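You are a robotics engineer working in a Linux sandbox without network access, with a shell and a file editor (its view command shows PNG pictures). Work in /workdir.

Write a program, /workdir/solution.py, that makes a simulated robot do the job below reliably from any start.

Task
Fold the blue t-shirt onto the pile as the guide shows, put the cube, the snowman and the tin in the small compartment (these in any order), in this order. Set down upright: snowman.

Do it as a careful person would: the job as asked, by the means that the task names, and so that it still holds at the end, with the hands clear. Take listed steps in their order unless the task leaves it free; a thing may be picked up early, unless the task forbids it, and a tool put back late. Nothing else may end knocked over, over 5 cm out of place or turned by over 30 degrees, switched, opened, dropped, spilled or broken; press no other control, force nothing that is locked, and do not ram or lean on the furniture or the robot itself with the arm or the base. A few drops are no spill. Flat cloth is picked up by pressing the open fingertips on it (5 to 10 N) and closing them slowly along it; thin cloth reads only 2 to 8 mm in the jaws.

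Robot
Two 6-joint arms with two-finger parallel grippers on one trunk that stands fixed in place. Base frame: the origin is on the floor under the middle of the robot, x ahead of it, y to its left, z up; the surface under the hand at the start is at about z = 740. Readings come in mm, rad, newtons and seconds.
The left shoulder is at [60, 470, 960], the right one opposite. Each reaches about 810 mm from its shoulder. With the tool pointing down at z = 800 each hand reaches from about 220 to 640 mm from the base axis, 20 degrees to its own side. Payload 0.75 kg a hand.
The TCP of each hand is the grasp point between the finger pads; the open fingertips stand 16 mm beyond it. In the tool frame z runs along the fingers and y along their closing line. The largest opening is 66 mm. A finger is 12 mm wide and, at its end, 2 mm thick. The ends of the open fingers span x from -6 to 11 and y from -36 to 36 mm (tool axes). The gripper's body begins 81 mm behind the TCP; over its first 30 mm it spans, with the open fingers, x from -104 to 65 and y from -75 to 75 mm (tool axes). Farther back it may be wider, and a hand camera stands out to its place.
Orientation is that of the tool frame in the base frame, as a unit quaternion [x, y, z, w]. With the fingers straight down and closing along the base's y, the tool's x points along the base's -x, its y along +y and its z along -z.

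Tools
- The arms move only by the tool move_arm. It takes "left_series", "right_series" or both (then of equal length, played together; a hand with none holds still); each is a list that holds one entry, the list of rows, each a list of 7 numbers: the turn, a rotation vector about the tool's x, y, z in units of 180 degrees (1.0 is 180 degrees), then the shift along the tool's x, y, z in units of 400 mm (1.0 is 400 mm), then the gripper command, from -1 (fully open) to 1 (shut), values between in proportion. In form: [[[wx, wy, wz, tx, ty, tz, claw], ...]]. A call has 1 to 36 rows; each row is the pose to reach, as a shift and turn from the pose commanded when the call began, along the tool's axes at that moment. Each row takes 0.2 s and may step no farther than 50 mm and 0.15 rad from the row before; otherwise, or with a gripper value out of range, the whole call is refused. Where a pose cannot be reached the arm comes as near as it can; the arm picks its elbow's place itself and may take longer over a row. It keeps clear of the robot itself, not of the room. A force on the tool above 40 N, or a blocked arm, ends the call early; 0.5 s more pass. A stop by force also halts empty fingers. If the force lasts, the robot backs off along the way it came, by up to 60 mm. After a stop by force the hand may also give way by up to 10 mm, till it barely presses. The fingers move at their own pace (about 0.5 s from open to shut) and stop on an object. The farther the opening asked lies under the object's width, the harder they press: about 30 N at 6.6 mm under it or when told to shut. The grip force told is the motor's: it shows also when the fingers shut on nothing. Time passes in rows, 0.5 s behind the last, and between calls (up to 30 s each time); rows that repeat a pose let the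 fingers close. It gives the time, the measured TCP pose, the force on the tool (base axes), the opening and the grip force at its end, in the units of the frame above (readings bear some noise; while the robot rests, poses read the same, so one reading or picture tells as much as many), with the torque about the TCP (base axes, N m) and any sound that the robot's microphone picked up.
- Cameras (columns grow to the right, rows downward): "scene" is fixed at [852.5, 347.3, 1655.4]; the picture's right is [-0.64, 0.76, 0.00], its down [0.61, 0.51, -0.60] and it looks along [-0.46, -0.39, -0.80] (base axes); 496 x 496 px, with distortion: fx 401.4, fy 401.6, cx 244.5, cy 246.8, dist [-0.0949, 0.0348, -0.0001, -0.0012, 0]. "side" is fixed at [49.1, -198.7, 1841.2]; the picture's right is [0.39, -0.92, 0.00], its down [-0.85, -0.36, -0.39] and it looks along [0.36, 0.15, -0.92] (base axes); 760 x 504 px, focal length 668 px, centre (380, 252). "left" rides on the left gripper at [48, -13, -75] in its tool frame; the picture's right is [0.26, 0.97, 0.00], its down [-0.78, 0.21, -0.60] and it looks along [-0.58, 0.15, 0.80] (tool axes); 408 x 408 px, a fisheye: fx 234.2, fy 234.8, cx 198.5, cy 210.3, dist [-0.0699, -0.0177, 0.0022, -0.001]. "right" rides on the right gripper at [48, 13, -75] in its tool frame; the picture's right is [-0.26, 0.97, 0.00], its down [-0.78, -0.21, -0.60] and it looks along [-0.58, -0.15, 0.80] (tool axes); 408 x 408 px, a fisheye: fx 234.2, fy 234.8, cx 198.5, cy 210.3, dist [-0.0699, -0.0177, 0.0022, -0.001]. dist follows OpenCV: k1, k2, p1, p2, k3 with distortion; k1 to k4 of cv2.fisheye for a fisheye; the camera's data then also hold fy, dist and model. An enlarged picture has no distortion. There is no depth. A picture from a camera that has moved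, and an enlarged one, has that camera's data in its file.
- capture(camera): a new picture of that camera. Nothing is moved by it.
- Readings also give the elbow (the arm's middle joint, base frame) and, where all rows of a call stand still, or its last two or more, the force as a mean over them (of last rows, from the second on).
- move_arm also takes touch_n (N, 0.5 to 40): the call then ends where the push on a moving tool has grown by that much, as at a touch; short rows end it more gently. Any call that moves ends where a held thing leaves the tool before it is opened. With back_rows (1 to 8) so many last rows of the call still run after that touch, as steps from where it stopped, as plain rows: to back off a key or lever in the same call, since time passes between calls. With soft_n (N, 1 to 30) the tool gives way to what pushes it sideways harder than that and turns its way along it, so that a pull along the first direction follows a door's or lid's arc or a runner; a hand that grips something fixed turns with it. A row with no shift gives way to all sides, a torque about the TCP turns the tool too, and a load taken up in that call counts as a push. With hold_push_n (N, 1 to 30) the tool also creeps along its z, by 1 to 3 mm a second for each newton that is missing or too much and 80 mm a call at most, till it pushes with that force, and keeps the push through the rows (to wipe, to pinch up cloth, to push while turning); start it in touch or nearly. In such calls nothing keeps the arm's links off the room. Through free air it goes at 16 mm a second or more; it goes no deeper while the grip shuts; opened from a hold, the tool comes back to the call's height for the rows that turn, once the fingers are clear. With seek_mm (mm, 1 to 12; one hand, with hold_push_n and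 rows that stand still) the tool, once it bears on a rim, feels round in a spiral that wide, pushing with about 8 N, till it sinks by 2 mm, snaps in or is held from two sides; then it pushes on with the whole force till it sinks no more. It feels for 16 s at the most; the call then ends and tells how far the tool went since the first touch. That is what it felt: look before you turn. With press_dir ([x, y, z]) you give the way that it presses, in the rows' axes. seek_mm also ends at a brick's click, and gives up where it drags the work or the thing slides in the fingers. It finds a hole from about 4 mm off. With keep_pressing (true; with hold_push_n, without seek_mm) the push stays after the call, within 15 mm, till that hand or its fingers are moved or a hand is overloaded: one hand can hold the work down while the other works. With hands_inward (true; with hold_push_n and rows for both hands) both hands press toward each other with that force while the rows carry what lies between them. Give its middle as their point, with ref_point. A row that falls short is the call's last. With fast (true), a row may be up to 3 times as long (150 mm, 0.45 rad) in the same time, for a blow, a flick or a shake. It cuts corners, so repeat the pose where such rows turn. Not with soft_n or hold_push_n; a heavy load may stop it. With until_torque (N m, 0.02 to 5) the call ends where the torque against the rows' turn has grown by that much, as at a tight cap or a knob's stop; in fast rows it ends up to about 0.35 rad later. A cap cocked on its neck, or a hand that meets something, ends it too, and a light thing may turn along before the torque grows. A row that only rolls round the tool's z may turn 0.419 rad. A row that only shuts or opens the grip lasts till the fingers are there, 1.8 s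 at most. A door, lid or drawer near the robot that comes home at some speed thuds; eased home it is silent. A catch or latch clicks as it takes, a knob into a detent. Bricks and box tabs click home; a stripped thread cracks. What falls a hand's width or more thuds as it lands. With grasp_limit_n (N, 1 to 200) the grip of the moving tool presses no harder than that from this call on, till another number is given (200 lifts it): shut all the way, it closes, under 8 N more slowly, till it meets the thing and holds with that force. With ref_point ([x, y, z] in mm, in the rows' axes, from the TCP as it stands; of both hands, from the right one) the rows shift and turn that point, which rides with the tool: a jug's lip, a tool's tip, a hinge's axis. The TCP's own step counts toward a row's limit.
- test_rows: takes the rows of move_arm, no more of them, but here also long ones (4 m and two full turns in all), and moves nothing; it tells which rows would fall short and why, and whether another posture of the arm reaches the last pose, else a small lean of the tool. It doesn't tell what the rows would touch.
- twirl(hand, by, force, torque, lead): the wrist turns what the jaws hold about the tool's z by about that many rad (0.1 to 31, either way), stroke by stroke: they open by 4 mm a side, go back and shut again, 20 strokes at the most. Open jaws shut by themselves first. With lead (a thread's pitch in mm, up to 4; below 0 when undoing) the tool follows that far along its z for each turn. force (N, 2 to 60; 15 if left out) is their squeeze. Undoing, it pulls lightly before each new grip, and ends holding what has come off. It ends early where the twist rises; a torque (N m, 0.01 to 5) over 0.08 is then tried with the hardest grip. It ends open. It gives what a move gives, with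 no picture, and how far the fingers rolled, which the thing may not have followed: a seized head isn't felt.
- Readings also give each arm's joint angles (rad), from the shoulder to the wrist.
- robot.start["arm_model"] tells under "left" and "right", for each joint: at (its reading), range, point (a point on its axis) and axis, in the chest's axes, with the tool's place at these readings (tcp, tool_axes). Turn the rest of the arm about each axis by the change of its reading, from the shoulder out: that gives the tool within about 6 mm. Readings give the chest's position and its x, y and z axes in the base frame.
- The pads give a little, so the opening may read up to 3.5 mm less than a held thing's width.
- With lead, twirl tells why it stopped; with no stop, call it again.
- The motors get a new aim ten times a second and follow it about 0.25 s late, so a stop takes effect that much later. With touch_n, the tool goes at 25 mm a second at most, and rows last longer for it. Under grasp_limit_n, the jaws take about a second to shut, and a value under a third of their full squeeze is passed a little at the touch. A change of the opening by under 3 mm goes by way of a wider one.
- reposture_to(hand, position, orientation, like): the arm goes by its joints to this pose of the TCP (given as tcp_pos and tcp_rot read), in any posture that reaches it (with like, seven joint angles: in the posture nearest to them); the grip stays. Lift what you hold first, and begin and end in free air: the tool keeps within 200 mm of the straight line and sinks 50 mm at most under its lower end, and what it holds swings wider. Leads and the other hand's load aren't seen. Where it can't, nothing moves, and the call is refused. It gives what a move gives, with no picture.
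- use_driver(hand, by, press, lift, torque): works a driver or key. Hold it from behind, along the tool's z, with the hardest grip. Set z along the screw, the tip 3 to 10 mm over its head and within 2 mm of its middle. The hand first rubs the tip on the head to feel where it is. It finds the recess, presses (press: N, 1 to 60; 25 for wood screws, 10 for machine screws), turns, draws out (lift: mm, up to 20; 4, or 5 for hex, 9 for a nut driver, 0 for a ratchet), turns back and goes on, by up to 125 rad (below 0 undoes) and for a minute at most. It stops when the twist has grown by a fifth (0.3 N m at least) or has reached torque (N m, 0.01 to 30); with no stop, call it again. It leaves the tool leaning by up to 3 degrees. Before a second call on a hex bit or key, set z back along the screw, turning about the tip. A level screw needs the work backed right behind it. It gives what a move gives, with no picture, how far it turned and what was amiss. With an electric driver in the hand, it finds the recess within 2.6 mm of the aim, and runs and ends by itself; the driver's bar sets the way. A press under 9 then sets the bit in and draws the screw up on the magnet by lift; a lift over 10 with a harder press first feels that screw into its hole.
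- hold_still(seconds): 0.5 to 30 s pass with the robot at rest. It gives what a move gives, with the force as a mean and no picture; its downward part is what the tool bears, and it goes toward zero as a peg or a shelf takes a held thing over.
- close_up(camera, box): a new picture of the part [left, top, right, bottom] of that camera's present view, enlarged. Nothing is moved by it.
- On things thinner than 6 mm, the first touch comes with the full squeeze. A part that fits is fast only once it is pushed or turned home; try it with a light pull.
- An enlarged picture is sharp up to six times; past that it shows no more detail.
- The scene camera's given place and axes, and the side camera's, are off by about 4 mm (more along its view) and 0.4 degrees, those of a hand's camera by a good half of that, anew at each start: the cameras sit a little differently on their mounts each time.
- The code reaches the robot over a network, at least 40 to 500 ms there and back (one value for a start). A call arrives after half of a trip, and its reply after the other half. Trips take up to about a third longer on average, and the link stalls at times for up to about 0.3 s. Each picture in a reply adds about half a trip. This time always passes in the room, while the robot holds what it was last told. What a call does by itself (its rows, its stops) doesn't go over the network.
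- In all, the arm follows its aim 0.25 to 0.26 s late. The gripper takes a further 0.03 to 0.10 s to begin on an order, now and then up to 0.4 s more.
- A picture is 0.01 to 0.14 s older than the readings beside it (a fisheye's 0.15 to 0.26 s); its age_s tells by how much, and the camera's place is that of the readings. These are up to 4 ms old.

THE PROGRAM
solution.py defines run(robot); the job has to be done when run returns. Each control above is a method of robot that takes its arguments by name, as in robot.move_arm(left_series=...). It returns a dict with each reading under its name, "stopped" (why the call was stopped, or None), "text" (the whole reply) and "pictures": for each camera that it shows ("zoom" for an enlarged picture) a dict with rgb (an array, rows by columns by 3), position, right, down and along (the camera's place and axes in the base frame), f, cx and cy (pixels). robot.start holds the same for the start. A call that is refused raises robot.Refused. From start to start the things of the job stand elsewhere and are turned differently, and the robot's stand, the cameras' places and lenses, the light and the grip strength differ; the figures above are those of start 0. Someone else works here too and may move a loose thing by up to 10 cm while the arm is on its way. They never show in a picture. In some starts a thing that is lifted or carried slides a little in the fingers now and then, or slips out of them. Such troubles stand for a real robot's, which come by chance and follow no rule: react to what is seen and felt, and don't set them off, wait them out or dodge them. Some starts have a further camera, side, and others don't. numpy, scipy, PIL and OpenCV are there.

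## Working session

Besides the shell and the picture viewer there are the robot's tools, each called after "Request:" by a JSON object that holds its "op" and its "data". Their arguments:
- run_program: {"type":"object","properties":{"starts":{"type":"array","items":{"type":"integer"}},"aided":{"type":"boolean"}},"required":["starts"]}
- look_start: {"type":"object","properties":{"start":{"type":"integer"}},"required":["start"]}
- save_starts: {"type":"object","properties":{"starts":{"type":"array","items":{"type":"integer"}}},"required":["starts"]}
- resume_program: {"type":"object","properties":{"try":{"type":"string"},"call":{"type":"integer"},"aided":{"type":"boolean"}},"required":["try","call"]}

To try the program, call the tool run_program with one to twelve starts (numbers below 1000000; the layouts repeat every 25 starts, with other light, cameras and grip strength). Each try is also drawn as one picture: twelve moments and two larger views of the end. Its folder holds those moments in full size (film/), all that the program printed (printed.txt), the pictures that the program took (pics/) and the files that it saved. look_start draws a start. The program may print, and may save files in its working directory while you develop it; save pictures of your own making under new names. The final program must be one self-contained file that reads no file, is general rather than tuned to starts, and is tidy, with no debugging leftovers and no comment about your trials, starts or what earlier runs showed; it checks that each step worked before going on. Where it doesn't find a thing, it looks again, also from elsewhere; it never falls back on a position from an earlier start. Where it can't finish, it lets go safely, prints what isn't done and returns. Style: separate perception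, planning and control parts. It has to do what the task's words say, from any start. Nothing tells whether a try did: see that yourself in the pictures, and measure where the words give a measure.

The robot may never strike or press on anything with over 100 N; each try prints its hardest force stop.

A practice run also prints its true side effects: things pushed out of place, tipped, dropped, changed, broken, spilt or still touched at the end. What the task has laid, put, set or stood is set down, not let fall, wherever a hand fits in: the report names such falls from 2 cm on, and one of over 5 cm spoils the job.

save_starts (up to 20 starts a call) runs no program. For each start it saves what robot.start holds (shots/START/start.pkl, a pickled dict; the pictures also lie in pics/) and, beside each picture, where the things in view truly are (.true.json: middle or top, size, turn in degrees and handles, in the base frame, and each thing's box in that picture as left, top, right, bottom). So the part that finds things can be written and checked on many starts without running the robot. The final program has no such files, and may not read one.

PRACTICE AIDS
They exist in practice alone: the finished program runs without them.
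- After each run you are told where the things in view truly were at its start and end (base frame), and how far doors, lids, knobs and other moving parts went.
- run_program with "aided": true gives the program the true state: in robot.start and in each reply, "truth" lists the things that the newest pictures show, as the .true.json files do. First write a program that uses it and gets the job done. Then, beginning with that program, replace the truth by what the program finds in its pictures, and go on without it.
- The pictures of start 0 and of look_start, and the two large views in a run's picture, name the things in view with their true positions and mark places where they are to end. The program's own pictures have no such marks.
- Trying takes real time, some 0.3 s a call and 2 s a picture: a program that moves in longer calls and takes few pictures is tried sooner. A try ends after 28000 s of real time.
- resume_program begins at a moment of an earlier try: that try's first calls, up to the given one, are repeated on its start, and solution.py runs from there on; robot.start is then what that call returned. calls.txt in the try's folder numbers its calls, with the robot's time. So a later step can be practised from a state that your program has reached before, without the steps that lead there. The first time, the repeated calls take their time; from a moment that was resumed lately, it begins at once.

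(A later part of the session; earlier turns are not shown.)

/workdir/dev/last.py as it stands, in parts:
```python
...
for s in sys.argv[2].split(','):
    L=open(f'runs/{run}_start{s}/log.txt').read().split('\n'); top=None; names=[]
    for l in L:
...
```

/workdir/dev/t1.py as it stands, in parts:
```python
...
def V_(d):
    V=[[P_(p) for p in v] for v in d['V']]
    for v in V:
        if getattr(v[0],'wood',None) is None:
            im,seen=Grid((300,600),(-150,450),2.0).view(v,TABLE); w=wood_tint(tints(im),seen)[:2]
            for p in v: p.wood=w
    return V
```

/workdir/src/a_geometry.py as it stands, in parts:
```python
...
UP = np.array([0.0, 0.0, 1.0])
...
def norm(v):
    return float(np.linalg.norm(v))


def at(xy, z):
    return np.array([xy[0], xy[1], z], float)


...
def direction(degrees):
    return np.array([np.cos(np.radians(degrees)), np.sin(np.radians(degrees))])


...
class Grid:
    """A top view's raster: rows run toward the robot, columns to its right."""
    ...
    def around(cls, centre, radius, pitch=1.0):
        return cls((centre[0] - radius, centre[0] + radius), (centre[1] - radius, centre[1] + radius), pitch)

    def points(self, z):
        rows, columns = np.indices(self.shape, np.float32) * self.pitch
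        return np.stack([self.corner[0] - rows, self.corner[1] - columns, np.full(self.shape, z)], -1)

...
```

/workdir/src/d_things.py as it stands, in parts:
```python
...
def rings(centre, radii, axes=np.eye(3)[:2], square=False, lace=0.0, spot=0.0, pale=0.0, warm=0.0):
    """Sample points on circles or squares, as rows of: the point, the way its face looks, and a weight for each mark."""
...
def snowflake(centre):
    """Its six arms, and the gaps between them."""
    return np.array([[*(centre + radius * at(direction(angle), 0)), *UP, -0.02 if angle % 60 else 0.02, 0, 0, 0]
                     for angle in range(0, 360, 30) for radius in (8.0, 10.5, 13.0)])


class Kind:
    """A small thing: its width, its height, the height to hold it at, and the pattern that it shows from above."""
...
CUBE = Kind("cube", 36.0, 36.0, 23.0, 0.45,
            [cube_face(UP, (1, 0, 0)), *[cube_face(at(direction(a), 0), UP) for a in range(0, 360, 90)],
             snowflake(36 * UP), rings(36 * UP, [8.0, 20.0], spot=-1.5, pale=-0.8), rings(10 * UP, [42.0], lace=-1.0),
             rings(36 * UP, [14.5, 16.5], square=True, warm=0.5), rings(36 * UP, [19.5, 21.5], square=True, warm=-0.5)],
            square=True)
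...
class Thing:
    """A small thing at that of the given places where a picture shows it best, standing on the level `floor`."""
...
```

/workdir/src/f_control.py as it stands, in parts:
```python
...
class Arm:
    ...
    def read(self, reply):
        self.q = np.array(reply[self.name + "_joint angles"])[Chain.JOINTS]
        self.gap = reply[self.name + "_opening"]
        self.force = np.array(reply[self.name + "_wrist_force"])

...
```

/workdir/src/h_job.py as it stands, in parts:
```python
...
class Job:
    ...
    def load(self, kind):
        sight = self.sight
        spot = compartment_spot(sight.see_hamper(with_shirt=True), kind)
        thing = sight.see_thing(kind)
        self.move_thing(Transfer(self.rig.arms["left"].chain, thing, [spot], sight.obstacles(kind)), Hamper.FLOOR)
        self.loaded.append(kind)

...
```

```bash
cd /workdir; cat src/f_control.py src/f_hands.py; cat dev/y_common.py dev/z_smooth.py dev/dbg.py
```

```text
# ======================================================================================================================
# Control
# ======================================================================================================================

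class Arm:
    """Turns true poses of one hand into commands, making up for the sag and the friction of its soft joints."""

    FRICTION = np.radians([0.17, 0.74, 0.58, 0.08, 0.15, 0.46])
    COMPLIANCE = np.array([2.5, 2.0, 4.5, 40.0, 25.0, 40.0]) * 1e-3
    DROOP = np.radians([0.0, 0.2, -0.4, 0.0, 0.0, 0.0])
    REVERSAL = np.radians(0.15)

    def __init__(self, name, start):
        self.name = name
        self.chain = Chain(start["arm_model"][name], np.array(start["chest position"]))
        self.read(start)
        self.calibration = Calibration(self.chain, self.q, Picture(start["pictures"][name]))
        self.opening, self.least_gap, self.synced = self.gap, None, False
        self.restart()

    def read(self, reply):
        self.q = np.array(reply[self.name + "_joint angles"])[Chain.JOINTS]
        self.gap = reply[self.name + "_opening"]
        self.force = np.array(reply[self.name + "_wrist_force"])

    def sag(self, q):
        return self.DROOP + self.COMPLIANCE * self.chain.weight_torques(q)

    def restart(self):
        """Takes the present readings for the aim, when the last command is not known."""
        self.aim_q, self.sliding, self.trim, self.press = self.q.copy(), np.zeros(6), np.zeros(6), 0.0
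        self.position, self.rotation = self.pose()
        self.command = self.chain.forward(self.q - self.sag(self.q))[:2]

    def pose(self):
        return self.calibration.pose(self.q)

    def aim(self, position, rotation, press):
        """The command that takes the hand on to this pose."""
        q = self.calibration.readings(position, rotation, self.aim_q)
        self.sliding = np.clip(self.sliding + (q - self.aim_q) / self.REVERSAL, -1, 1)
        self.aim_q, self.position, self.rotation, self.press = q, position, rotation, press
        lead = self.FRICTION * self.sliding - self.sag(q) + self.trim
        if press:
            lead -= self.COMPLIANCE * self.chain.jacobian(q)[2][2] * press / 1000
        return self.chain.forward(q + lead)[:2]

    def row(self, command, opening):
        (tip, rot), (new_tip, new_rot) = self.command, command
        shift = (new_tip - TIP * new_rot[:, 2] - tip + TIP * rot[:, 2]) @ rot
        claw = np.clip(1 - 2 * opening / OPEN, -1, 1)
        return [float(v) for v in (*turn_vector(rot.T @ new_rot) / np.pi, *shift / 400, claw)]


class Rig:
    """Both arms and the cameras."""

    ROW_SHIFT, ROW_TURN, CALL_ROWS = 49.0, 0.147, 36

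    def __init__(self, robot):
        self.robot = robot
        self.arms = {hand: Arm(hand, robot.start) for hand in HANDS}
        self.scene = Picture(robot.start["pictures"]["scene"])
        self.hand_cameras = {hand: Picture(robot.start["pictures"][hand]) for hand in HANDS}
        self.table, self.wood, self.guide = TableMap(), {}, None

    def note(self, reply):
        for arm in self.arms.values():
            arm.read(reply)
        return reply

    def wait(self, seconds=0.5):
        self.note(self.robot.hold_still(seconds=seconds))

    def swing(self, hand, position, rotation):
        """Goes by the joints to a pose in free air. After it the arm's command is known exactly."""
        arm = self.arms[hand]
        q = arm.calibration.readings(np.array(position, float), rotation, posture_guess(arm.chain, position, rotation))
        tip, rot = arm.chain.forward(q - arm.sag(q))[:2]
        self.note(self.robot.reposture_to(hand=hand, position=(tip - TIP * rot[:, 2]).tolist(),
                                          orientation=Rotation.from_matrix(rot).as_quat().tolist(),
                                          like=np.insert(q, 2, 0.0).tolist()))
        arm.restart()
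        arm.command, arm.synced = (tip, rot), True

    def move(self, ease=True, **steps):
        """Plays one Step or a list of them for each hand named; the hands pass their n-th steps together."""
        steps = {hand: way if isinstance(way, list) else [way] for hand, way in steps.items()}
        count = max(map(len, steps.values()))
        rows = []
        for k in range(count):
            now = {hand: way[k] if k < len(way) else Step(press=way[-1].press) for hand, way in steps.items()}
            rows += self.interpolate(now, ease and k == count - 1)
        while rows:
            rows = self.within_limits(rows)
            rows = rows[self.play(rows[:self.CALL_ROWS]):]

    def travel(self, **steps):
        """Takes empty hands to a Step each: together, or one after the other where they would come too close."""
        def crowding(order):
            poses, total = {hand: (arm.position, arm.rotation) for hand, arm in self.arms.items()}, 0.0
            for group in order:
                starts = dict(poses)
                for u in np.linspace(0.1, 1, 10):
                    for hand in group:
                        (position, rotation), step = starts[hand], steps[hand]
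                        poses[hand] = (position + u * (step.position - position),
                                       rotation @ turn(u * turn_vector(rotation.T @ step.rotation)))
                    total = max(total, 30 - clearance(self.arms, poses))
            return total + 3 * len(order)

        hands = list(steps)
        for group in min([hands], [[hand] for hand in hands], [[hand] for hand in hands[::-1]], key=crowding):
            self.move(**{hand: steps[hand] for hand in group})

    def glide(self, speed=225.0, lean=0.0, then=(), **ways):
        """Takes hands smoothly through lists of (position, yaw) and then through Steps; they lean to keep apart."""
        options = []
        for more in (0, 10, 20, 30, 40):
            steps = glide_steps(self.arms, ways, speed, lean + more)
            options.append((self.least_room(steps), steps))
            if options[-1][0] > 12:
                break
        steps = max(options, key=lambda option: option[0])[1]
        self.move(not then, **{hand: way + list(then) for hand, way in steps.items()})

    def least_room(self, steps):
        rooms = []
        for row in zip(*steps.values()):
            poses = {hand: (arm.position, arm.rotation) for hand, arm in self.arms.items()}
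            poses.update({hand: (step.position, step.rotation) for hand, step in zip(steps, row)})
            rooms.append(clearance(self.arms, poses))
        return min(rooms)

    def interpolate(self, steps, ease):
        spans, count = {}, 1.0
        for hand, step in steps.items():
            arm = self.arms[hand]
            shift = np.zeros(3) if step.position is None else step.position - arm.position
            twist = np.zeros(3) if step.rotation is None else turn_vector(arm.rotation.T @ step.rotation)
            opening = arm.opening if step.opening is None else step.opening
            spans[hand] = arm.position, shift, arm.rotation, twist, arm.opening, opening, arm.press, step.press
            count = max(count, norm(shift) / step.speed / ROW_SECONDS, norm(twist) / ROW_EASY_TURN,
                        step.seconds / ROW_SECONDS)
        count = int(np.ceil(count - 0.05))
        shares = list(np.arange(1, count + 1) / count)
        if ease and max(norm(span[1]) + 200 * norm(span[3]) for span in spans.values()) > 12 * count:
            shares.insert(-1, 1 - 0.25 / count)
        rows = []
        for u in shares:
            rows.append({})
            for hand, (position, shift, rotation, twist, open_from, open_to, press_from, press_to) in spans.items():
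                arm = self.arms[hand]
                arm.opening = open_from + u * (open_to - open_from)
                press = press_from + u * (press_to - press_from)
                rows[-1][hand] = arm.aim(position + u * shift, rotation @ turn(u * twist), press), arm.opening
        return rows

    def within_limits(self, rows):
        """Splits the rows that step farther than the robot allows."""
        last, result = {hand: self.arms[hand].command for hand in rows[0]}, []
        for row in rows:
            moves, parts = {}, 1
            for hand, ((tip, rot), _) in row.items():
                moves[hand] = tip - last[hand][0], turn_vector(last[hand][1].T @ rot)
                shift = moves[hand][0] - TIP * (rot[:, 2] - last[hand][1][:, 2])
                parts = max(parts, norm(shift) / self.ROW_SHIFT, norm(moves[hand][1]) / self.ROW_TURN)
            parts = int(np.ceil(parts))
            for u in np.arange(1, parts + 1) / parts:
                result.append({hand: ((last[hand][0] + u * shift, last[hand][1] @ turn(u * twist)), row[hand][1])
                               for hand, (shift, twist) in moves.items()})
            last = {hand: row[hand][0] for hand in row}
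        return result

    def play(self, rows):
        """Sends rows to the robot and tells how many it got through."""
        arms = [self.arms[hand] for hand in rows[0]]
        reply = self.note(self.robot.move_arm(
            **{arm.name + "_series": [[arm.row(*row[arm.name]) for row in rows]] for arm in arms}))
        stopped, short = reply["stopped"], re.search(r".*short by.*", reply["text"])
        for arm in arms:
            arm.command = arm.chain.forward(arm.q)[:2] if stopped else rows[-1][arm.name][0]
            arm.synced &= not (stopped or short)
        lost = [arm for arm in self.arms.values() if arm.least_gap is not None and arm.gap < arm.least_gap]
        shifted = re.search(r"row (\d+).*left the tool", stopped or "")
        if not lost and not short and (shifted or not stopped):
            return max(1, int(shifted.group(1))) if shifted else len(rows)
        self.wait()
        for arm in arms:
            command = arm.command
            arm.restart()
            arm.command = arm.command if short else command
        for arm in lost:
            arm.least_gap = None
        raise Halted(f"the {lost[0].name} hand lost its hold" if lost else stopped or short.group(0))

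    def trim(self, *hands):
        """At rest in free air: lets the next commands make up for what the hand is still off its aim."""
        for hand in hands:
            arm = self.arms[hand]
            arm.trim = arm.trim + arm.aim_q - arm.q

    def hand_picture(self, hand, box=None):
        """A picture from a hand at rest, with the camera's true pose."""
        reply = self.robot.close_up(camera=hand, box=box) if box else self.robot.capture(camera=hand)
        picture = Picture(reply["pictures"]["zoom" if box else hand], self.wood.get(hand))
        picture.position, picture.axes = self.arms[hand].calibration.camera(self.arms[hand].q)
        return picture

    def learn_wood(self, camera, pictures):
        """Notes the tint that bare wood has to a camera."""
        image, seen = Grid((300, 600), (-150, 450), 2.0).view(pictures, TABLE)
        self.wood[camera] = wood_tint(tints(image), seen)[:2]
        for picture in pictures:
            picture.wood = self.wood[camera]

    def scene_pictures(self, points, tile):
        """Enlarged scene pictures, each of at most `tile` pixels of the whole view, that cover these points."""
        size = np.array(self.scene.rgb.shape[1::-1])
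        pixels = np.clip(self.scene.project(points), 0, size - 1)
        low, high = pixels.min(0), pixels.max(0)
        counts = np.maximum(np.ceil((high - low) / tile), 1).astype(int)
        span = max(((high - low) / counts).max(), 40)
        pictures = []
        for cell in np.ndindex(*counts):
            centre = low + (np.array(cell) + 0.5) * (high - low) / counts
            if (np.abs(pixels - centre) <= span / 2 + 1).all(1).any():
                box = np.r_[np.maximum(centre - 0.53 * span, 0), np.minimum(centre + 0.53 * span + 1, size)]
                reply = self.robot.close_up(camera="scene", box=[int(v) for v in box])
                pictures.append(Picture(reply["pictures"]["zoom"], self.wood.get("scene")))
        return pictures


class Halted(Trouble):
    """A move that ended early."""


def pinch(rig, grips, hover=25.0, tries=1):
    """Takes hold of cloth: the open fingertips press on it and close slowly. A hand that gets none bites deeper."""
    if any(grip.rotation is None for grip in grips.values()):
        orient_grips(rig.arms, grips, rig.guide)
    rig.travel(**{hand: Step(at(grip.point, grip.z + hover + 45), grip.rotation, grip.opening)
                  for hand, grip in grips.items()})
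    rig.move(**{hand: Step(at(grip.point, grip.z + hover), speed=150) for hand, grip in grips.items()})
    rig.trim(*grips)
    steps = {}
    for hand, grip in grips.items():
        low = grip.z + 8 * abs(grip.rotation[2, 0])
        steps[hand] = [Step(at(grip.point, low + grip.opening / 2 * abs(grip.rotation[2, 1])), speed=80),
                       Step(press=PINCH_PRESS, seconds=0.4),
                       Step(at(grip.end + 4 * unit(grip.end - grip.point), low), None, 0, PINCH_PRESS, seconds=1.0)]
    try:
        rig.move(False, **steps)
    except Halted:
        for grip in grips.values():
            grip.z += 4
    for hand in grips:
        arm = rig.arms[hand]
        arm.trim, arm.least_gap = np.zeros(6), CLOTH_GAP if CLOTH_GAP < arm.gap < 12 else None
    empty = {hand: grip.deeper() for hand, grip in grips.items() if not rig.arms[hand].least_gap}
    if empty:
        let_go(rig, {hand: 45 * UP for hand in empty})
        if tries == 1:
            raise Trouble("the fingers got no cloth")
        pinch(rig, empty, hover, tries - 1)


def take_over(rig, ways):
    """Hands that hold cloth follow lists of Steps. If they are stopped, they let go; two hands first go back."""
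    try:
        rig.move(**ways)
    except Halted:
        if len(ways) > 1:
            passed = np.argmin([norm(step.position - rig.arms["left"].position) for step in ways["left"]])
            rig.move(**{hand: way[passed::-1] for hand, way in ways.items()})
        let_go(rig, {hand: 70 * UP for hand in ways})
        raise


def let_go(rig, shifts, opening=30.0):
    """Opens hands and takes each away by its shift."""
    steps = {}
    for hand, shift in shifts.items():
        arm = rig.arms[hand]
        position, arm.least_gap = arm.position + shift, None
        steps[hand] = [Step(opening=opening, seconds=0.4),
                       Step(position, eased(arm.chain, position, arm.rotation), speed=150)]
    rig.move(**steps)


def lay_off(rig, onward, opening):
    """Lets go of laid cloth: one finger stays while the other opens the way `onward`, so the edge can unroll there."""
    steps = {}
    for hand, way in onward.items():
        arm = rig.arms[hand]
        free, arm.least_gap = arm.position + at(way * opening / 2, 2), None
        steps[hand] = [Step(position, eased(arm.chain, position, arm.rotation), opening, speed=120, seconds=0.6)
                       for position in (free, free + at(way * 5, 55))]
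    rig.move(**steps)


def draw_out(rig, outward, opening, back):
    """Lets go of cloth that lies on a slanting finger, and draws that finger out from under it."""
    steps = {}
    for hand, way in outward.items():
        arm = rig.arms[hand]
        rise, arm.least_gap = opening / 2 * abs(arm.rotation[2, 1]), None
        places = [arm.position + at(way * out, rise + up) for out, up in ((0.4 * opening, 0), (back, 6), (back + 12, 60))]
        steps[hand] = [Step(position, eased(arm.chain, position, arm.rotation), opening, speed=110, seconds=0.6)
                       for position in places]
    rig.move(**steps)


def stretch(rig, most, pull=8.0):
    """Draws the hands apart till the cloth between them holds them back. Gives the span at which it is just taut."""
    left, right = rig.arms["left"], rig.arms["right"]
    while True:
        between = left.position - right.position
        lag = norm(between) - norm(left.pose()[0] - right.pose()[0])
        if lag > pull or norm(between) > most:
            return norm(between) - lag - 6
        rig.move(**{hand: Step(rig.arms[hand].position + SIDE[hand] * 6 * unit(between)) for hand in HANDS})


def abreast(rig, stations, span):
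    """Ways for both hands, `span` apart along y, whose middle passes these points."""
    between = rig.arms["left"].position - rig.arms["right"].position
    return {hand: [(np.add(station, (0, SIDE[hand] * span / 2, 0)),
                    yaw_of(rig.arms[hand].rotation) + wrap(90 - heading(between))) for station in stations]
            for hand in HANDS}


def stand_by(rig, hand):
    """Takes an empty hand up and to its own side."""
    rig.travel(**{hand: Step([330, SIDE[hand] * 380, 1000], tool(-SIDE[hand] * 30, 30), OPEN)})


def slide_hamper(rig, hamper, poses):
    """The right hand takes the hamper by its divider and slides it through poses of x, y and heading."""
    arm, total = rig.arms["right"], poses[-1][2] - hamper.angle
    yaw = min((hamper.angle - 90, hamper.angle + 90),
              key=lambda yaw: max(abs(wrap(yaw - 20)), abs(wrap(yaw - 20) + total)))
    hold = at(hamper.world(Hamper.DIVIDER, 0), TABLE + 11)
    rotation = eased(arm.chain, hold, leaned(arm.chain, hold, tool(yaw)))
    rig.travel(right=Step(hold + 110 * UP, eased(arm.chain, hold + 110 * UP, rotation), 22))
    rig.move(right=Step(hold - 34 * rotation[:, 2], rotation, speed=150))
    rig.trim("right")
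    rig.move(right=[Step(hold, speed=70), Step(opening=0, seconds=0.8)])
    arm.trim = np.zeros(6)
    if not 0.8 < arm.gap < 7 or arm.pose()[0][2] > Hamper.RIM - 5:
        raise Trouble("the fingers missed the hamper's divider")
    arm.least_gap = CLOTH_GAP
    rig.move(right=slide_steps(arm, hamper, poses))
    let_go(rig, dict(right=75 * UP), 20)


def pick_up(rig, plan):
    """The left hand takes a small thing."""
    arm, (position, rotation), width = rig.arms["left"], plan.take, plan.thing.kind.width
    near = position - 52 * rotation[:, 2]
    high = at(near, TABLE + 125)
    rig.travel(left=Step(high, eased(arm.chain, high, rotation), plan.opening))
    rig.move(left=Step(near, rotation, speed=120))
    rig.trim("left")
    rig.move(left=[Step(position, speed=70), Step(opening=width - 8, seconds=0.8), Step(seconds=0.2)])
    arm.trim = np.zeros(6)
    if not width - 5.5 < arm.gap < width + 3:
        let_go(rig, dict(left=near - position + 30 * UP), plan.opening)
        raise Trouble(f"the fingers missed the {plan.thing.kind.name}")
    arm.least_gap = width - 6.5


def set_down(rig, plan):
    """The left hand carries its thing to the planned spot, lowers it onto the floor there and lets go."""
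    arm, (position, rotation) = rig.arms["left"], plan.put
    rig.move(left=plan.carry_steps())
    rig.trim("left")
    rig.move(left=[Step(position + 6 * UP, rotation, speed=70), Step(position - UP, speed=20), Step(seconds=0.2)])
    arm.least_gap, arm.trim = None, np.zeros(6)
    rig.move(left=[Step(opening=plan.release, seconds=0.8), Step(position - 55 * rotation[:, 2], speed=70)])
    let_go(rig, dict(left=50 * UP), plan.release)


# dev harness for the Job
def hook(owner,name,after=None,before=None):
    f=owner[name] if isinstance(owner,dict) else getattr(owner,name)
    def g(*a,**k):
        if before: before(*a,**k)
        try: r=f(*a,**k)
        except Exception as e:
            if not getattr(e,'noted',0): 
                e.noted=1; note(f'!! {name}:',repr(e)[:200]); S['bad']=S.get('bad',0)+1
                if S['bad']>S.get('most',5) or S.get('tops',0)>S.get('most_tops',13): raise RuntimeError('too many troubles')
            raise
        if after: after(r,*a,**k)
        return r
    if isinstance(owner,dict): owner[name]=g
    else: setattr(owner,name,g)
G=globals(); S=dict(n=0)
def pics(V): return [[dict(p.__dict__) for p in v] for v in V]
def tag(name): S['n']+=1; S['tag']=f"{S['n']:02d}{name}"; return S['tag']
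def looked(V,rig,centre,radius,height=420.,hands=HANDS,tiles=2):
    if S.get('tops',0)>S.get('most_tops',14) or time.time()-T0>S.get('cap',2500): raise RuntimeError('too many rounds')
    S['V']=V; S['look']=(np.array(centre),radius,height,hands); S['k']=S.get('k',0)+1
    keep(f"look{S['k']:03d}",dict(V=pics(V),look=S['look'],things=dict(rig.robot.things),offset=rig.arms['left'].calibration.x[9:12]))
hook(G,'look_down',looked)
def flat_view(name,z,V=None,c=None,rad=None):
    g=Grid.around(S['look'][0] if c is None else c,rad or S['look'][1],1.0); save(name,bright(g.view((V or S['V'])[-1],z)[0]))
def shirt_seen(s,sight,z=TABLE+4):
    S['tops']=S.get('tops',0)+1; name=f"top{S['tops']-1}"; flat_view(name,z); log(sight.rig,f"{name} look{S['k']} area={len(s.points)} "+truth_shirt(sight.rig))
hook(Sight,'see_shirt',shirt_seen)
hook(Sight,'__init__',lambda r,s,rig: note('edge',s.edge,'near',r0(s.near),'guide',r0([*rig.guide.origin,rig.guide.angle]),'offset',r0(rig.arms['left'].calibration.x[9:12])))
def tr(rig,name):
    t=rig.robot.things.get(name); return t and (r0(t['centre']),t.get('yaw'),t.get('tilt'))
hook(Sight,'see_hamper',lambda H,s,*a,**k: log(s.rig,f"hamper look{S['k']} {r0([*H.origin,H.angle])} c={H.contrast:.2f} true={tr(s.rig,'brown gift hamper')}"))
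hook(Sight,'best_sighting',lambda t,s,kind,p,c,r,*a,**k: t.score>0.3 and note(f"  {kind.name} look{S['k']} r={r:.0f} {r0([*t.xy,t.angle])} s={t.score:.2f} true={tr(s.rig,kind.name)}"))
hook(G,'pinch',lambda r,rig,grips,*a,**k: log(rig,'pinch '+' '.join(f"yaw{yaw_of(g.rotation):.0f}/lean{lean_of(g.rotation):.0f}" for g in grips.values()),*grips))
hook(G,'stretch',lambda r,rig,*a: log(rig,f'stretch {r:.0f}'))
hook(G,'pick_up',lambda r,rig,p: log(rig,f'picked {p.thing.kind.name}','left'),lambda rig,p: note(f"plan {p.thing.kind.name} cost={p.cost:.0f} lean={lean_of(p.take[1]):.0f} yaw={yaw_of(p.take[1]):.0f}->{yaw_of(p.put[1]):.0f} goal={r0(p.goal)}"))
hook(G,'set_down',lambda r,rig,p: log(rig,'set'))
hook(G,'slide_hamper',lambda r,rig,H,poses: log(rig,f'slid {r0(poses[-1])}'))
hook(G,'trailing_corner',lambda r,s: note('trailing',r0(r[0]),r[1]))
def dragged(s,job,twist): S['drags']=S.get('drags',0)+1; flat_view(f"drag{S['drags']-1}",745)
hook(Job,'drag_out',dragged)
hook(Shirt,'square_end',lambda r,s,*a: note('hem',r and (r0([*s.frame.origin,s.frame.angle,s.width,s.length]),[len(s.sleeve(i)) for i in (1,-1)],s.print_shows)))
for n_ in ('bring_to_middle','lay_by_corner','turn_over','lay_by_sleeves','lay_by_shoulders','fold','see_packet','park','load','turn_hamper','move_hamper','free_hands'): hook(Job,n_,before=(lambda n_: lambda job,*a: log(job.rig,n_))(n_))
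hook(Job,'way_to_spread',lambda r,*a: note('way:',r[0]))
hook(Job,'fold_in',before=lambda job,s,hand,g,plan: note('fold_in',hand,plan.__name__,'hem side',r0((SIDE[hand]*s.v[s.u<70]).max())))
hook(Job,'see_packet',lambda p,job,f: note('packet',r0([np.ptp(p.u),np.ptp(p.v)])))
hook(G,'collar_grips',lambda r,s: note('strip',[r0(np.diff(s.across(u)))[0] for u in (10,40,80,120,160,200,240,280)],r0(s.length)))
hook(Rig,'play')
def main(robot,body):
    rig=begin(robot); job=Job(rig)
    try: body(job)
    except Exception: note(traceback.format_exc())
    log(rig,'end')
def pile_frame(job):
    H=job.sight.hamper; return Frame(H.world(*job.pile[0]),H.angle+job.pile[1])
def low_view(rig,hand,name,c,z):
    arm=rig.arms[hand]; toward=bearing(arm.chain,c); stand_by(rig,'left' if hand=='right' else 'right')
    for back in range(200,330,10):
        eye=at(np.array(c[:2])-back*direction(toward),z+125); rot=tool(toward,np.degrees(np.arctan2(back,125))-18); p=eye-rot@(48,0,-91)
        if arm.chain.strain(p,rot[:,2])<0: break
    else: eye=at(np.array(c[:2])-200*direction(toward),z+150); rot=eased(arm.chain,eye,tool(toward,25)); p=eye-rot@(48,0,-91); rot=eased(arm.chain,p,rot)
    rig.travel(**{hand:Step(p,rot,OPEN)}); rig.wait(); ring=np.array([at(c[:2]+115*direction(a),z) for a in range(0,360,20)])
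    save(name,bright(hand_views(rig,hand,ring)[0].rgb))
def measure(job,name):
    rig=job.rig; P=pile_frame(job); V=look_down(rig,P.origin,170,380); flat_view(name,795,V,P.origin,130); g=Grid.around(P.origin,140)
    B=Folded(g.where(filled(largest(footprint(g,V,792)))),P.angle); T=rig.robot.things; t=T['blue baby t-shirt']; teal=T['folded teal baby t-shirt']
    F=Frame(teal['centre'],teal['yaw']+90); note(name,'look',S['k'],'blue',r0([*P.local(B.frame.origin),B.frame.angle-P.angle,B.length,B.width]),'top',t['top_z'],'corners',r0(F.local(np.array(t['corners']))),'neck',r0(F.local(t['neck'])))
    low_view(rig,'left',name+'_low',P.origin,795)
def smooth(job):
    rig=job.rig; measure(job,'pile0'); P=pile_frame(job)
    for hand in HANDS:
        arm=rig.arms[hand]; steps=[]; stand_by(rig,'left' if hand=='right' else 'right')
        for u in (-48,0,48):
            p=P.world(u,-SIDE[hand]*24); rot=eased(arm.chain,at(p,800),leaned(arm.chain,at(p,800),tool(P.angle-180)))
            steps+=[Step(at(p,845),rot,56),Step(at(p,789),speed=110),Step(seconds=0.3),Step(at(p,845),speed=200)]
        rig.travel(**{hand:steps[0]}); rig.move(**{hand:steps[1:]})
    measure(job,'pile1')
Job.smooth=smooth
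def laid(r,rig,*a): scene_shot(rig,'t_laid',at((rig.arms['left'].position+rig.arms['right'].position)/2,800),170)
def body(job):
    v=job.rig.number%3; Carry.BITE,Carry.SCOOP,Carry.SPREAD=[(28.,30.,0.),(22.,36.,0.),(24.,30.,5.)][v]; note('carry variant',v)
    if job.rig.number%2:
        plain=Job.fold_side
        def hem_first(job,shirt,hand):
            job.fold_in(shirt,hand,hem_grip(shirt,SIDE[hand]),hem_fold_steps); return plain(job,job.see_in_frame(shirt),hand)
        Job.fold_side=hem_first; note('hem first'); S['most_tops']=18
    job.do()
    for h in HANDS: stand_by(job.rig,h)
    job.sight.see_hamper(with_shirt=True); flat_view('final',770)
def run(robot): main(robot,body)
# ---- development helpers
import pickle, time, sys, os, traceback
T0=time.time()
class Spy:
    def __init__(s,robot):
        s.r=robot; s.start=robot.start; s.Refused=robot.Refused; s.truth=robot.start.get('truth'); s.n=0; s.t=robot.start.get('time_s',0); s.last=robot.start; s.things={}
        for t in s.truth or []: s.things[t['name']]=t
    def __getattr__(s,name):
        f=getattr(s.r,name)
        def call(**k):
            s.n+=1; r=f(**k); s.t=r.get('time_s',s.t)
            if 'time_s' in r: s.last=r
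            for t in r.get('truth') or []: s.things[t['name']]=t
            return r
        return call
def r1(v): return np.round(np.asarray(v,float),1).tolist()
def r0(v): return np.round(np.asarray(v,float)).astype(int).tolist()
def log(rig,tag,*hands):
    s=f"[{rig.robot.n} t={rig.robot.t} real={time.time()-T0:.0f}] {tag}"
    for h in hands:
        a=rig.arms[h]; p,R=a.pose(); s+=f" | {h[0]} aim={r0(a.position)} d={r1(p-a.position)} rot={r1(np.degrees(turn_vector(R@a.rotation.T)))} F={r0(a.force)} gap={a.gap} q={r0(np.degrees(a.q))}"
    note(s)
def keep(name,obj): pickle.dump(obj,open(name+'.pkl','wb'))
def save(name,im): cv2.imwrite(name+'.jpg',np.ascontiguousarray(im[...,::-1]) if im.ndim==3 else im,[1,92])
def note(*a):
    with open('log.txt','a') as f: print(*a,file=f)
def truth_shirt(rig):
    t=rig.robot.things.get('blue baby t-shirt')
    return '' if not t else f"hem={r0(t['own_corners'][:2])} sl={r0(t['own_corners'][2:])} neck={r0(t['neck'])} open={t.get('lies_open')} top={t.get('top_z')}"
def scene_shot(rig,name,c,rad):
    for cam in ('scene','side'):
        if cam not in rig.fixed: continue
        P=rig.fixed[cam]; c=np.array(c,float); u=P.project(c); k=P.focal[0]*rad/norm(c-P.position); H,W=P.rgb.shape[:2]
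        try:
            r=rig.robot.close_up(camera=cam,box=[int(v) for v in (max(0,u[0]-k),max(0,u[1]-k),min(W,u[0]+k),min(H,u[1]+k))])
            im=r['pictures']['zoom']['rgb']; o=(im.shape[1]-im.shape[0])//2; save(f'{name}_{cam}',bright(im[:,o:o+im.shape[0]]))
        except Exception as e: note('no shot',e)
def bright(im): return np.clip(im*(215/np.percentile(im,97)),0,255).astype(np.uint8)
def begin(robot):
    import re
    number=int(re.search(r'start(\d+)',os.getcwd()).group(1)); f=f'/workdir/cache/start{number}.pkl'; spy=Spy(robot)
    resumed='arm_model' not in robot.start or robot.start.get('time_s',0)>0
    if resumed: spy.start=pickle.load(open(f,'rb'))
    else: pickle.dump(dict(robot.start),open(f,'wb'))
    fixed={c:Picture(p) for c,p in spy.start['pictures'].items() if c in('scene','side')}
    rig=Rig(spy); rig.fixed=fixed; rig.number=number; rig.resumed=resumed
    if resumed:
        rig.wait()
        for a in rig.arms.values(): a.opening=a.gap
    return rig
def T(rig):
    t=rig.robot.things['blue baby t-shirt']; c=np.array(t['own_corners'])[:,:2]
    return dict(h1=c[0],h2=c[1],s1=c[2],s2=c[3],neck=np.array(t['neck'][:2]))
```

```bash
cd /workdir; grep -HE "^pile[01]|^strip|^packet" runs/018_*/log.txt runs/019_*/log.txt | sed 's/runs\///; s/\/log.txt//' | cut -c1-220; cat dev/ed.py dev/t1.py
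```

```text
018_start100:pile0 look 29 blue [-11, 0, -2, 184, 184] top 818.0 corners [[65, 83], [-81, 94], [-98, -71], [48, -87]] neck [71, -6]
018_start100:pile1 look 30 blue [-11, 0, -2, 185, 187] top 812.0 corners [[68, 84], [-81, 94], [-98, -71], [49, -93]] neck [73, -6]
018_start101:pile0 look 36 blue [-8, -1, -2, 184, 190] top 818.0 corners [[70, 78], [-72, 96], [-100, -77], [56, -84]] neck [70, -22]
018_start101:pile1 look 37 blue [-8, 3, 0, 186, 204] top 819.0 corners [[67, 92], [-73, 99], [-98, -75], [48, -98]] neck [73, -15]
018_start107:pile0 look 36 blue [0, 7, 5, 191, 207] top 819.0 corners [[92, 78], [-41, 109], [-89, -55], [65, -93]] neck [76, -7]
018_start107:pile1 look 37 blue [2, 11, 0, 182, 204] top 812.0 corners [[87, 96], [-50, 104], [-84, -57], [68, -96]] neck [79, 2]
018_start110:pile0 look 47 blue [6, -1, -1, 183, 176] top 818.0 corners [[87, 74], [-69, 83], [-76, -81], [82, -70]] neck [92, -10]
018_start110:pile1 look 48 blue [6, -1, -2, 181, 179] top 814.0 corners [[86, 77], [-71, 83], [-76, -81], [83, -76]] neck [93, -8]
019_start100:strip [126, 129, 131, 132, 137, 139, 142, 150] 350
019_start100:packet [170, 175]
019_start100:packet [171, 174]
019_start100:pile0 look 29 blue [-12, -15, 14, 192, 192] top 832.0 corners [[65, 75], [-48, 72], [-85, -76], [63, -70]] neck [64, -20]
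019_start100:pile1 look 30 blue [-10, -15, 11, 189, 203] top 825.0 corners [[61, 84], [-14, 113], [-87, -75], [64, -80]] neck [65, -19]
019_start101:strip [140, 146, 149, 152, 155, 157, 162, 165] 332
019_start101:packet [173, 170]
019_start101:packet [175, 172]
019_start101:pile0 look 37 blue [-8, -7, 4, 180, 186] top 834.0 corners [[70, 71], [-60, 77], [-79, -91], [57, -75]] neck [71, -10]
019_start101:pile1 look 38 blue [-8, -9, 3, 181, 186] top 826.0 corners [[71, 72], [-56, 80], [-81, -91], [59, -77]] neck [72, -12]
019_start103:strip [137, 141, 147, 155, 161, 161, 160, 162] 339
019_start103:packet [170, 181]
019_start103:packet [170, 182]
019_start103:pile0 look 33 blue [-18, -21, 20, 220, 198] top 821.0 corners [[87, 31], [-17, 94], [-118, -108], [-41, -169]] neck [75, -9]
019_start103:pile1 look 34 blue [-19, -21, 21, 222, 197] top 815.0 corners [[87, 33], [-20, 94], [-118, -108], [-41, -170]] neck [78, -8]
019_start105:strip [137, 139, 143, 145, 152, 150, 153, 152] 337
019_start105:strip [135, 141, 146, 148, 158, 157, 158, 153] 330
019_start105:packet [161, 181]
019_start105:packet [163, 178]
019_start105:pile0 look 34 blue [-10, -21, 6, 160, 173] top 833.0 corners [[86, -46], [-14, 70], [-88, -41], [-10, -128]] neck [60, -9]
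019_start105:pile1 look 35 blue [-11, -20, 6, 158, 167] top 815.0 corners [[94, -88], [63, 23], [-86, -47], [-60, -139]] neck [72, -49]
019_start107:strip [135, 145, 153, 158, 157, 154, 149, 145] 339
019_start107:packet [176, 174]
019_start107:packet [176, 174]
019_start107:pile0 look 40 blue [-11, 2, 12, 202, 196] top 832.0 corners [[69, 66], [-27, 97], [-84, -97], [65, -74]] neck [76, 4]
019_start107:pile1 look 41 blue [-8, 0, 9, 192, 192] top 820.0 corners [[66, -77], [68, 65], [-67, 59], [-85, -100]] neck [77, 4]
019_start108:strip [135, 136, 136, 138, 138, 137, 140, 153] 337
019_start108:packet [161, 174]
019_start108:packet [161, 173]
019_start108:pile0 look 44 blue [-10, 1, 8, 177, 162] top 836.0 corners [[66, -48], [64, 67], [-77, 53], [-78, -85]] neck [24, 9]
019_start108:pile1 look 45 blue [-12, 0, 7, 181, 163] top 826.0 corners [[55, -61], [55, 72], [-74, 63], [-80, -85]] neck [20, 12]
019_start111:strip [149, 152, 152, 151, 149, 144, 156, 178] 339
019_start111:packet [175, 188]
019_start111:packet [176, 189]
019_start111:pile0 look 42 blue [-22, -11, 25, 214, 203] top 820.0 corners [[81, 27], [-22, 103], [-122, -105], [-41, -174]] neck [68, -12]
019_start111:pile1 look 43 blue [-19, -8, 17, 206, 214] top 815.0 corners [[82, 30], [-17, 106], [-122, -105], [-41, -174]] neck [71, -11]
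019_start112:strip [123, 126, 131, 135, 136, 139, 143, 151] 348
019_start112:packet [180, 169]
019_start112:packet [181, 168]
019_start112:pile0 look 35 blue [-6, -11, 17, 218, 189] top 828.0 corners [[82, -64], [72, 93], [-30, 86], [-90, -85]] neck [87, -8]
019_start112:pile1 look 36 blue [-2, -8, 11, 209, 190] top 822.0 corners [[70, -78], [68, 97], [-37, 82], [-92, -86]] neck [86, -7]
019_start116:strip [98, 133, 128, 126, 131, 134, 138, 145] 344
019_start116:packet [167, 164]
019_start116:packet [166, 164]
019_start116:pile0 look 39 blue [-12, -4, 9, 185, 175] top 830.0 corners [[70, -69], [64, 69], [-73, 64], [-78, -79]] neck [68, -16]
019_start116:pile1 look 40 blue [-8, -3, 6, 183, 179] top 819.0 corners [[74, -75], [65, 75], [-77, 65], [-73, -86]] neck [74, -17]
019_start123:strip [132, 138, 143, 152, 155, 157, 152, 165] 334
019_start123:packet [176, 171]
019_start123:packet [177, 171]
019_start123:pile0 look 42 blue [-22, -15, 20, 221, 188] top 823.0 corners [[84, 30], [28, 98], [-129, -93], [-53, -154]] neck [71, -9]
019_start123:pile1 look 43 blue [-21, -14, 20, 221, 186] top 818.0 corners [[84, 35], [15, 99], [-129, -92], [-53, -155]] neck [73, -6]
def sub(f,a,b,n=1):
    s=open('/workdir/'+f).read(); assert a in s,(f,a); open('/workdir/'+f,'w').write(s.replace(a,b,n))
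def between(f,a,b,new):
    s=open('/workdir/'+f).read(); i=s.index(a); j=s.index(b,i+1) if b else len(s); open('/workdir/'+f,'w').write(s[:i]+new+s[j:])
import glob
for f in sorted(glob.glob('src/*.py'))+['dev/dbg.py']: exec(open(f).read())
def P_(d):
    p=Picture.__new__(Picture); p.__dict__.update(d); return p
def V_(d):
    V=[[P_(p) for p in v] for v in d['V']]
    for v in V:
        if getattr(v[0],'wood',None) is None:
            im,seen=Grid((300,600),(-150,450),2.0).view(v,TABLE); w=wood_tint(tints(im),seen)[:2]
            for p in v: p.wood=w
    return V
```

```bash
cd /workdir; cat dev/v16.py dev/last.py dev/sheet.py; sed -n 1,140p src/a_geometry.py
```

```text
exec(open('dev/t1.py').read()); import collections
run=sys.argv[1]; res=collections.defaultdict(list)
for d in sorted(glob.glob(f'runs/{run}_start*')):
    fs=sorted(glob.glob(d+'/look*.pkl')); Gd=Guide(V_(pickle.load(open(fs[1],'rb')))[0]); me=type('S',(),dict(edge=170,things={},rig=type('R',(),dict(guide=Gd))))
    for f in fs[3:int(sys.argv[2])]:
        D=pickle.load(open(f,'rb')); c,r,h,hands=D['look']
        if hands!=('left',) or r>100: continue
        for k in KINDS:
            t=D['things'][k.name]; T=Sight.best_sighting(me,k,V_(D)[0],c,45,t['foot_top_z'][0]); e=T.xy-t['centre'][:2]; inside=norm(c-t['centre'][:2])<40
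            res[k.name,'hit' if norm(e)<25 and inside else 'miss' if inside else 'none'].append((round(float(T.score),2),d[-3:]+f[-7:-4]))
for k in sorted(res): v=sorted(res[k]); print(k,len(v),(v[:5] if k[1]=='hit' else v[::-1][:4]),'med',v[len(v)//2][0])
import sys,re,cv2,numpy as np
# last.py RUN starts : strip and packet pictures, cropped
run=sys.argv[1]; cells=[]
for s in sys.argv[2].split(','):
    L=open(f'runs/{run}_start{s}/log.txt').read().split('\n'); top=None; names=[]
    for l in L:
        m=re.search(r'\] (top\d+)',l)
        if m: top=m.group(1)
        if l.startswith('strip'): names=[top]
        if l.startswith('packet') and len(names)==1: names.append(top)
    for n in names:
        im=cv2.imread(f'runs/{run}_start{s}/{n}.jpg'); im=im[90:490,180:400] if n==names[0] else im[250:490,170:410]
        k=400/im.shape[0]; im=cv2.resize(im,None,fx=k,fy=k,interpolation=cv2.INTER_CUBIC); cv2.putText(im,f'{s}:{n}',(4,14),0,0.5,(0,0,0),1); cells.append(im)
rows=[np.hstack(cells[i:i+6]) for i in range(0,len(cells),6)]; W=max(r.shape[1] for r in rows)
cv2.imwrite('tmp/m.png',np.vstack([np.pad(r,((0,0),(0,W-r.shape[1]),(0,0))) for r in rows]))
import sys,cv2,numpy as np,os
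# usage: sheet.py run cell starts(,) names(,)  -> tmp/m.png ; double views are cut to their right half
run,cell=sys.argv[1],int(sys.argv[2]); rows=[]
for s in sys.argv[3].split(','):
    row=[]
    for n in sys.argv[4].split(','):
        f=f'runs/{run}_start{s}/{n}.jpg'; im=cv2.imread(f) if os.path.exists(f) else np.zeros((9,9,3),np.uint8)
        if im.shape[1]==2*im.shape[0]: im=im[:,im.shape[0]:]
        k=cell/max(im.shape[:2]); im=cv2.resize(im,None,fx=k,fy=k,interpolation=cv2.INTER_AREA if k<1 else cv2.INTER_CUBIC); c=np.zeros((cell,cell,3),np.uint8); c[:im.shape[0],:im.shape[1]]=im[:cell,:cell]
        for col,w in (((0,0,0),3),((0,255,255),1)): cv2.putText(c,f'{s}:{n}',(4,14),0,0.45,col,w)
        row.append(c)
    rows.append(np.hstack(row))
per=int(sys.argv[5]) if len(sys.argv)>5 else 1
while len(rows)%per: rows.append(rows[0]*0)
cv2.imwrite(sys.argv[6] if len(sys.argv)>6 else 'tmp/m.png',np.vstack([np.hstack(rows[i:i+per]) for i in range(0,len(rows),per)]))
"""Folds the blue t-shirt onto the pile, then puts the cube, the snowman and the tin in the small compartment.

Lengths are in mm and positions in the base frame. A hand's pose is that of the point between its fingertips.
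"""
import copy
import re

import cv2
import numpy as np
from scipy.optimize import least_squares
from scipy.spatial.transform import Rotation

HANDS = ("left", "right")
SIDE = {"left": 1, "right": -1}
OTHER = {"left": "right", "right": "left"}
TABLE = 740.0
TIP = 16.0
OPEN = 66.0
CLOTH_GAP = 0.25
PINCH_PRESS = 7.0
UP = np.array([0.0, 0.0, 1.0])


class Trouble(Exception):
    """A step that could not be done."""


# ======================================================================================================================
# Geometry
# ======================================================================================================================

def unit(v):
    v = np.asarray(v, float)
    return v / (np.linalg.norm(v, axis=-1, keepdims=True) + 1e-12)


def norm(v):
    return float(np.linalg.norm(v))


def at(xy, z):
    return np.array([xy[0], xy[1], z], float)


def heading(v):
    return float(np.degrees(np.arctan2(v[1], v[0])))


def direction(degrees):
    return np.array([np.cos(np.radians(degrees)), np.sin(np.radians(degrees))])


def left_of(v):
    return np.array([-v[1], v[0]])


def wrap(degrees, period=360.0):
    return (degrees + period / 2) % period - period / 2


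def turn(vector):
    return cv2.Rodrigues(np.asarray(vector, float))[0]


def turn_vector(matrix):
    return cv2.Rodrigues(matrix)[0][:, 0]


def tool(yaw, pitch=0.0, roll=0.0):
    """Fingers down, closing across the heading `yaw`; `pitch` leans them toward that heading, `roll` to its left."""
    yaw, pitch, roll = np.radians([yaw, pitch, roll])
    return turn([0, 0, yaw]) @ turn([0, -pitch, 0]) @ turn([roll, 0, 0]) @ np.diag([-1.0, 1.0, -1.0])


class Frame:
    """Coordinates on the table: u along a heading from an origin, v to its left."""

    def __init__(self, origin, angle):
        self.origin, self.angle = np.array(origin[:2], float), float(angle)
        self.along, self.across = direction(angle), direction(angle + 90)

    def world(self, u, v):
        return self.origin + np.multiply.outer(u, self.along) + np.multiply.outer(v, self.across)

    def local(self, xy):
        return (np.asarray(xy, float)[..., :2] - self.origin) @ np.array([self.along, self.across]).T


class Chain:
    """The kinematics of one arm."""

    JOINTS = [0, 1, 3, 4, 5, 6]
    MAX_STRETCH, MIN_ELBOW_RISE = 583.0, 86.0
    HAND = np.array([[0, 0, -22, 22], [0, 0, -65, 36], [0, -52, -110, 28], [0, 52, -110, 28], [0, 0, -120, 40],
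                     [48, 0, -91, 28], [-86, 0, -125, 32], [-45, 0, -150, 26], [0, 0, -170, 40]], float)

    def __init__(self, model, chest):
        self.zero = np.array(model["at"])[self.JOINTS]
        self.limits = np.array(model["range"])[self.JOINTS]
        self.axes = unit(np.array(model["axis"])[self.JOINTS])
        self.points = np.array(model["point"])[self.JOINTS] + chest
        u, _, v = np.linalg.svd(np.array(model["tool_axes"]).T)
        self.rotation = u @ v
        self.tip = np.array(model["tcp"]) + chest + TIP * self.rotation[:, 2]
        self.shoulder, self.hand_length = self.points[1], norm(self.tip - self.points[4])
        self.upper_arm, self.forearm = norm(self.points[2] - self.shoulder), norm(self.points[4] - self.points[2])
        self.cross = np.cross(np.eye(3), self.axes[:, None, :])
        self.cross2 = self.cross @ self.cross

    def forward(self, q):
        """Tip, tool axes, joint axes and joint points for joint angles of any leading shape."""
        angle = (np.asarray(q) - self.zero)[..., None, None]
        steps = np.eye(3) + np.sin(angle) * self.cross + (1 - np.cos(angle)) * self.cross2
        rot, point, axes, points = np.eye(3), self.points[0], [], []
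        for j, following in enumerate([*self.points[1:], self.tip]):
            rot = rot @ steps[..., j, :, :]
            axes.append(rot @ self.axes[j])
            points.append(point + 0 * axes[-1])
            point = point + rot @ (following - self.points[j])
        return point, rot @ self.rotation, np.stack(axes, -2), np.stack(points, -2)

    def jacobian(self, q):
        tip, rot, axes, points = self.forward(q)
        return tip, rot, np.vstack([np.cross(axes, tip - points).T, axes.T])

    def inverse(self, position, rotation, q):
        """The joint angles near q that give this pose."""
        q = np.array(q, float)
        for _ in range(25):
            tip, rot, jacobian = self.jacobian(q)
            error = np.r_[position - tip, turn_vector(rotation @ rot.T)]
            if np.abs(error[:3]).max() < 0.05 and np.abs(error[3:]).max() < 3e-4:
                break
            step = np.linalg.lstsq(jacobian, error, rcond=1e-6)[0]
            q += step * min(1.0, 0.3 / np.abs(step).max())
        return q

    def weight_torques(self, q):
        """Roughly what the arm's own weight puts on each joint, in N m."""
        _, rot, axes, points = self.forward(q)
```

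```bash
cd /workdir; cat > dev/v20.py <<'EOF'
exec(open('dev/t1.py').read()); import collections
# collects close looks once; scores cube pattern variants
cases=[]
for d in sorted(glob.glob('runs/019_start*')+glob.glob('runs/018_start*')+glob.glob('runs/017_start*')):
    for f in sorted(glob.glob(d+'/look*.pkl'))[3:]:
        if os.path.getsize(f)>3e6: continue
        D=pickle.load(open(f,'rb')); c,r,h,hands=D['look']
        if hands!=('left',) or r>100: continue
        cases.append((d[5:8]+d[-3:]+f[-7:-4],c,D['V'],D['things']))
pickle.dump(cases,open('tmp/close.pkl','wb')); print(len(cases))
EOF
ls -la runs/019_start116/look04[5-9].pkl; time python3 dev/v20.py; ls -la tmp/close.pkl
```

```text
-rw-r--r-- 1 agent agent  501772 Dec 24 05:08 runs/019_start116/look045.pkl
-rw-r--r-- 1 agent agent  501772 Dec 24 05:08 runs/019_start116/look046.pkl
-rw-r--r-- 1 agent agent  501774 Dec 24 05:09 runs/019_start116/look047.pkl
-rw-r--r-- 1 agent agent  501772 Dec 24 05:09 runs/019_start116/look048.pkl
-rw-r--r-- 1 agent agent 2000916 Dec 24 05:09 runs/019_start116/look049.pkl
706
-rw-r--r-- 1 agent agent 354205275 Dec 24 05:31 tmp/close.pkl
real	0m14.731s
user	0m1.723s
sys	0m4.244s
```

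```bash
cd /workdir; cat > dev/v21.py <<'EOF'
exec(open('dev/t1.py').read()); import collections
cases=pickle.load(open('tmp/close.pkl','rb'))
def cube(p,pen8,pen20,w=0.5):
    def face(normal,along):
        axes,centre=np.array([along,np.cross(normal,along)],float),18*(UP+normal)
        return np.r_[rings(centre,[2.,6.,9.5,12.],axes,lace=1.5,pale=1.5*p),rings(centre,[17.],axes,True,lace=-1.5,pale=-1.5*p)]
    sf=snowflake(36*UP); sf[:,8]=p*sf[:,6]
    return Kind('cube',36.,36.,23.,.45,[face(UP,(1,0,0)),*[face(at(direction(a),0),UP) for a in range(0,360,90)],sf,rings(36*UP,[8.],spot=-.75,pale=pen8),rings(36*UP,[20.],spot=-.75,pale=pen20),rings(10*UP,[42.],lace=-1.),
       rings(36*UP,[14.5,16.5],square=True,warm=w),rings(36*UP,[19.5,21.5],square=True,warm=-w)],square=True)
K={'old':CUBE,'a':cube(0,0,-.8),'b':cube(.4,0,-.6),'c':cube(.4,-.3,-.8)}
names=sys.argv[1].split(','); res=collections.defaultdict(list)
pm=paint_marks; memo={}
def paint_marks(p,d):
    if memo.get('p') is not p: memo.update(p=p,m=pm(p,d))
    return memo['m']
for i,(name,c,V,things) in enumerate(cases):
    t=things['cube']; inside=norm(c-t['centre'][:2])<40
    if not inside and i%3: continue
    P=V_(dict(V=V))[0][0]; places=Grid.around(c,45,4.).points(0).reshape(-1,3)[:,:2]
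    for n in names:
        T=Thing(K[n],P,places,t['foot_top_z'][0]); e=norm(T.xy-t['centre'][:2])
        if not inside and e<30: continue
        res[n,'hit' if e<14 and inside else 'miss' if inside else 'none'].append((round(float(T.score),2),name))
for k in sorted(res): v=sorted(res[k]); print(k,len(v),(v[:6] if k[1]=='hit' else v[::-1][:5]),'med',v[len(v)//2][0])
EOF
(timeout 550 python3 dev/v21.py old,a > tmp/o1.txt &  timeout 550 python3 dev/v21.py b,c > tmp/o2.txt; wait); cat tmp/o1.txt tmp/o2.txt
```

```text
('a', 'hit') 160 [(0.46, '019116050'), (0.54, '019111049'), (0.64, '017112105'), (0.72, '018112012'), (0.72, '019112010'), (0.72, '019112016')] med 1.11
('a', 'miss') 44 [(1.11, '019107022'), (1.09, '019107046'), (1.09, '018107042'), (1.06, '018107022'), (0.97, '017107130')] med 0.93
('a', 'none') 165 [(0.63, '019116066'), (0.29, '019100033'), (0.25, '019123052'), (0.25, '018107046'), (0.25, '017107244')] med 0.03
('old', 'hit') 159 [(0.51, '019111049'), (0.59, '017112105'), (0.66, '019112010'), (0.67, '018112012'), (0.68, '018112018'), (0.68, '019112016')] med 1.08
('old', 'miss') 45 [(1.08, '019107022'), (1.06, '019107046'), (1.06, '018107042'), (1.03, '018107022'), (0.93, '017107136')] med 0.89
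('old', 'none') 165 [(0.63, '019116066'), (0.29, '019100033'), (0.27, '018107046'), (0.26, '019123052'), (0.25, '019107050')] med 0.03
('b', 'hit') 162 [(0.63, '019116046'), (0.64, '019116048'), (0.64, '019116050'), (0.67, '019111049'), (0.83, '017112105'), (0.89, '018101043')] med 1.2
('b', 'miss') 42 [(1.19, '019107022'), (1.18, '018107042'), (1.17, '019107046'), (1.16, '018107022'), (1.06, '017107130')] med 1.03
('b', 'none') 164 [(0.7, '019116066'), (0.33, '019116077'), (0.25, '018108009'), (0.25, '017107244'), (0.25, '017107099')] med 0.05
('c', 'hit') 162 [(0.6, '019116046'), (0.61, '019116048'), (0.61, '019116050'), (0.64, '019111049'), (0.79, '017112105'), (0.86, '018112012')] med 1.18
('c', 'miss') 42 [(1.17, '019107022'), (1.16, '019107046'), (1.16, '018107042'), (1.14, '018107022'), (1.04, '017107130')] med 1.01
('c', 'none') 164 [(0.59, '019116066'), (0.25, '019116077'), (0.25, '017107244'), (0.25, '017107099'), (0.23, '019116057')] med 0.04
```

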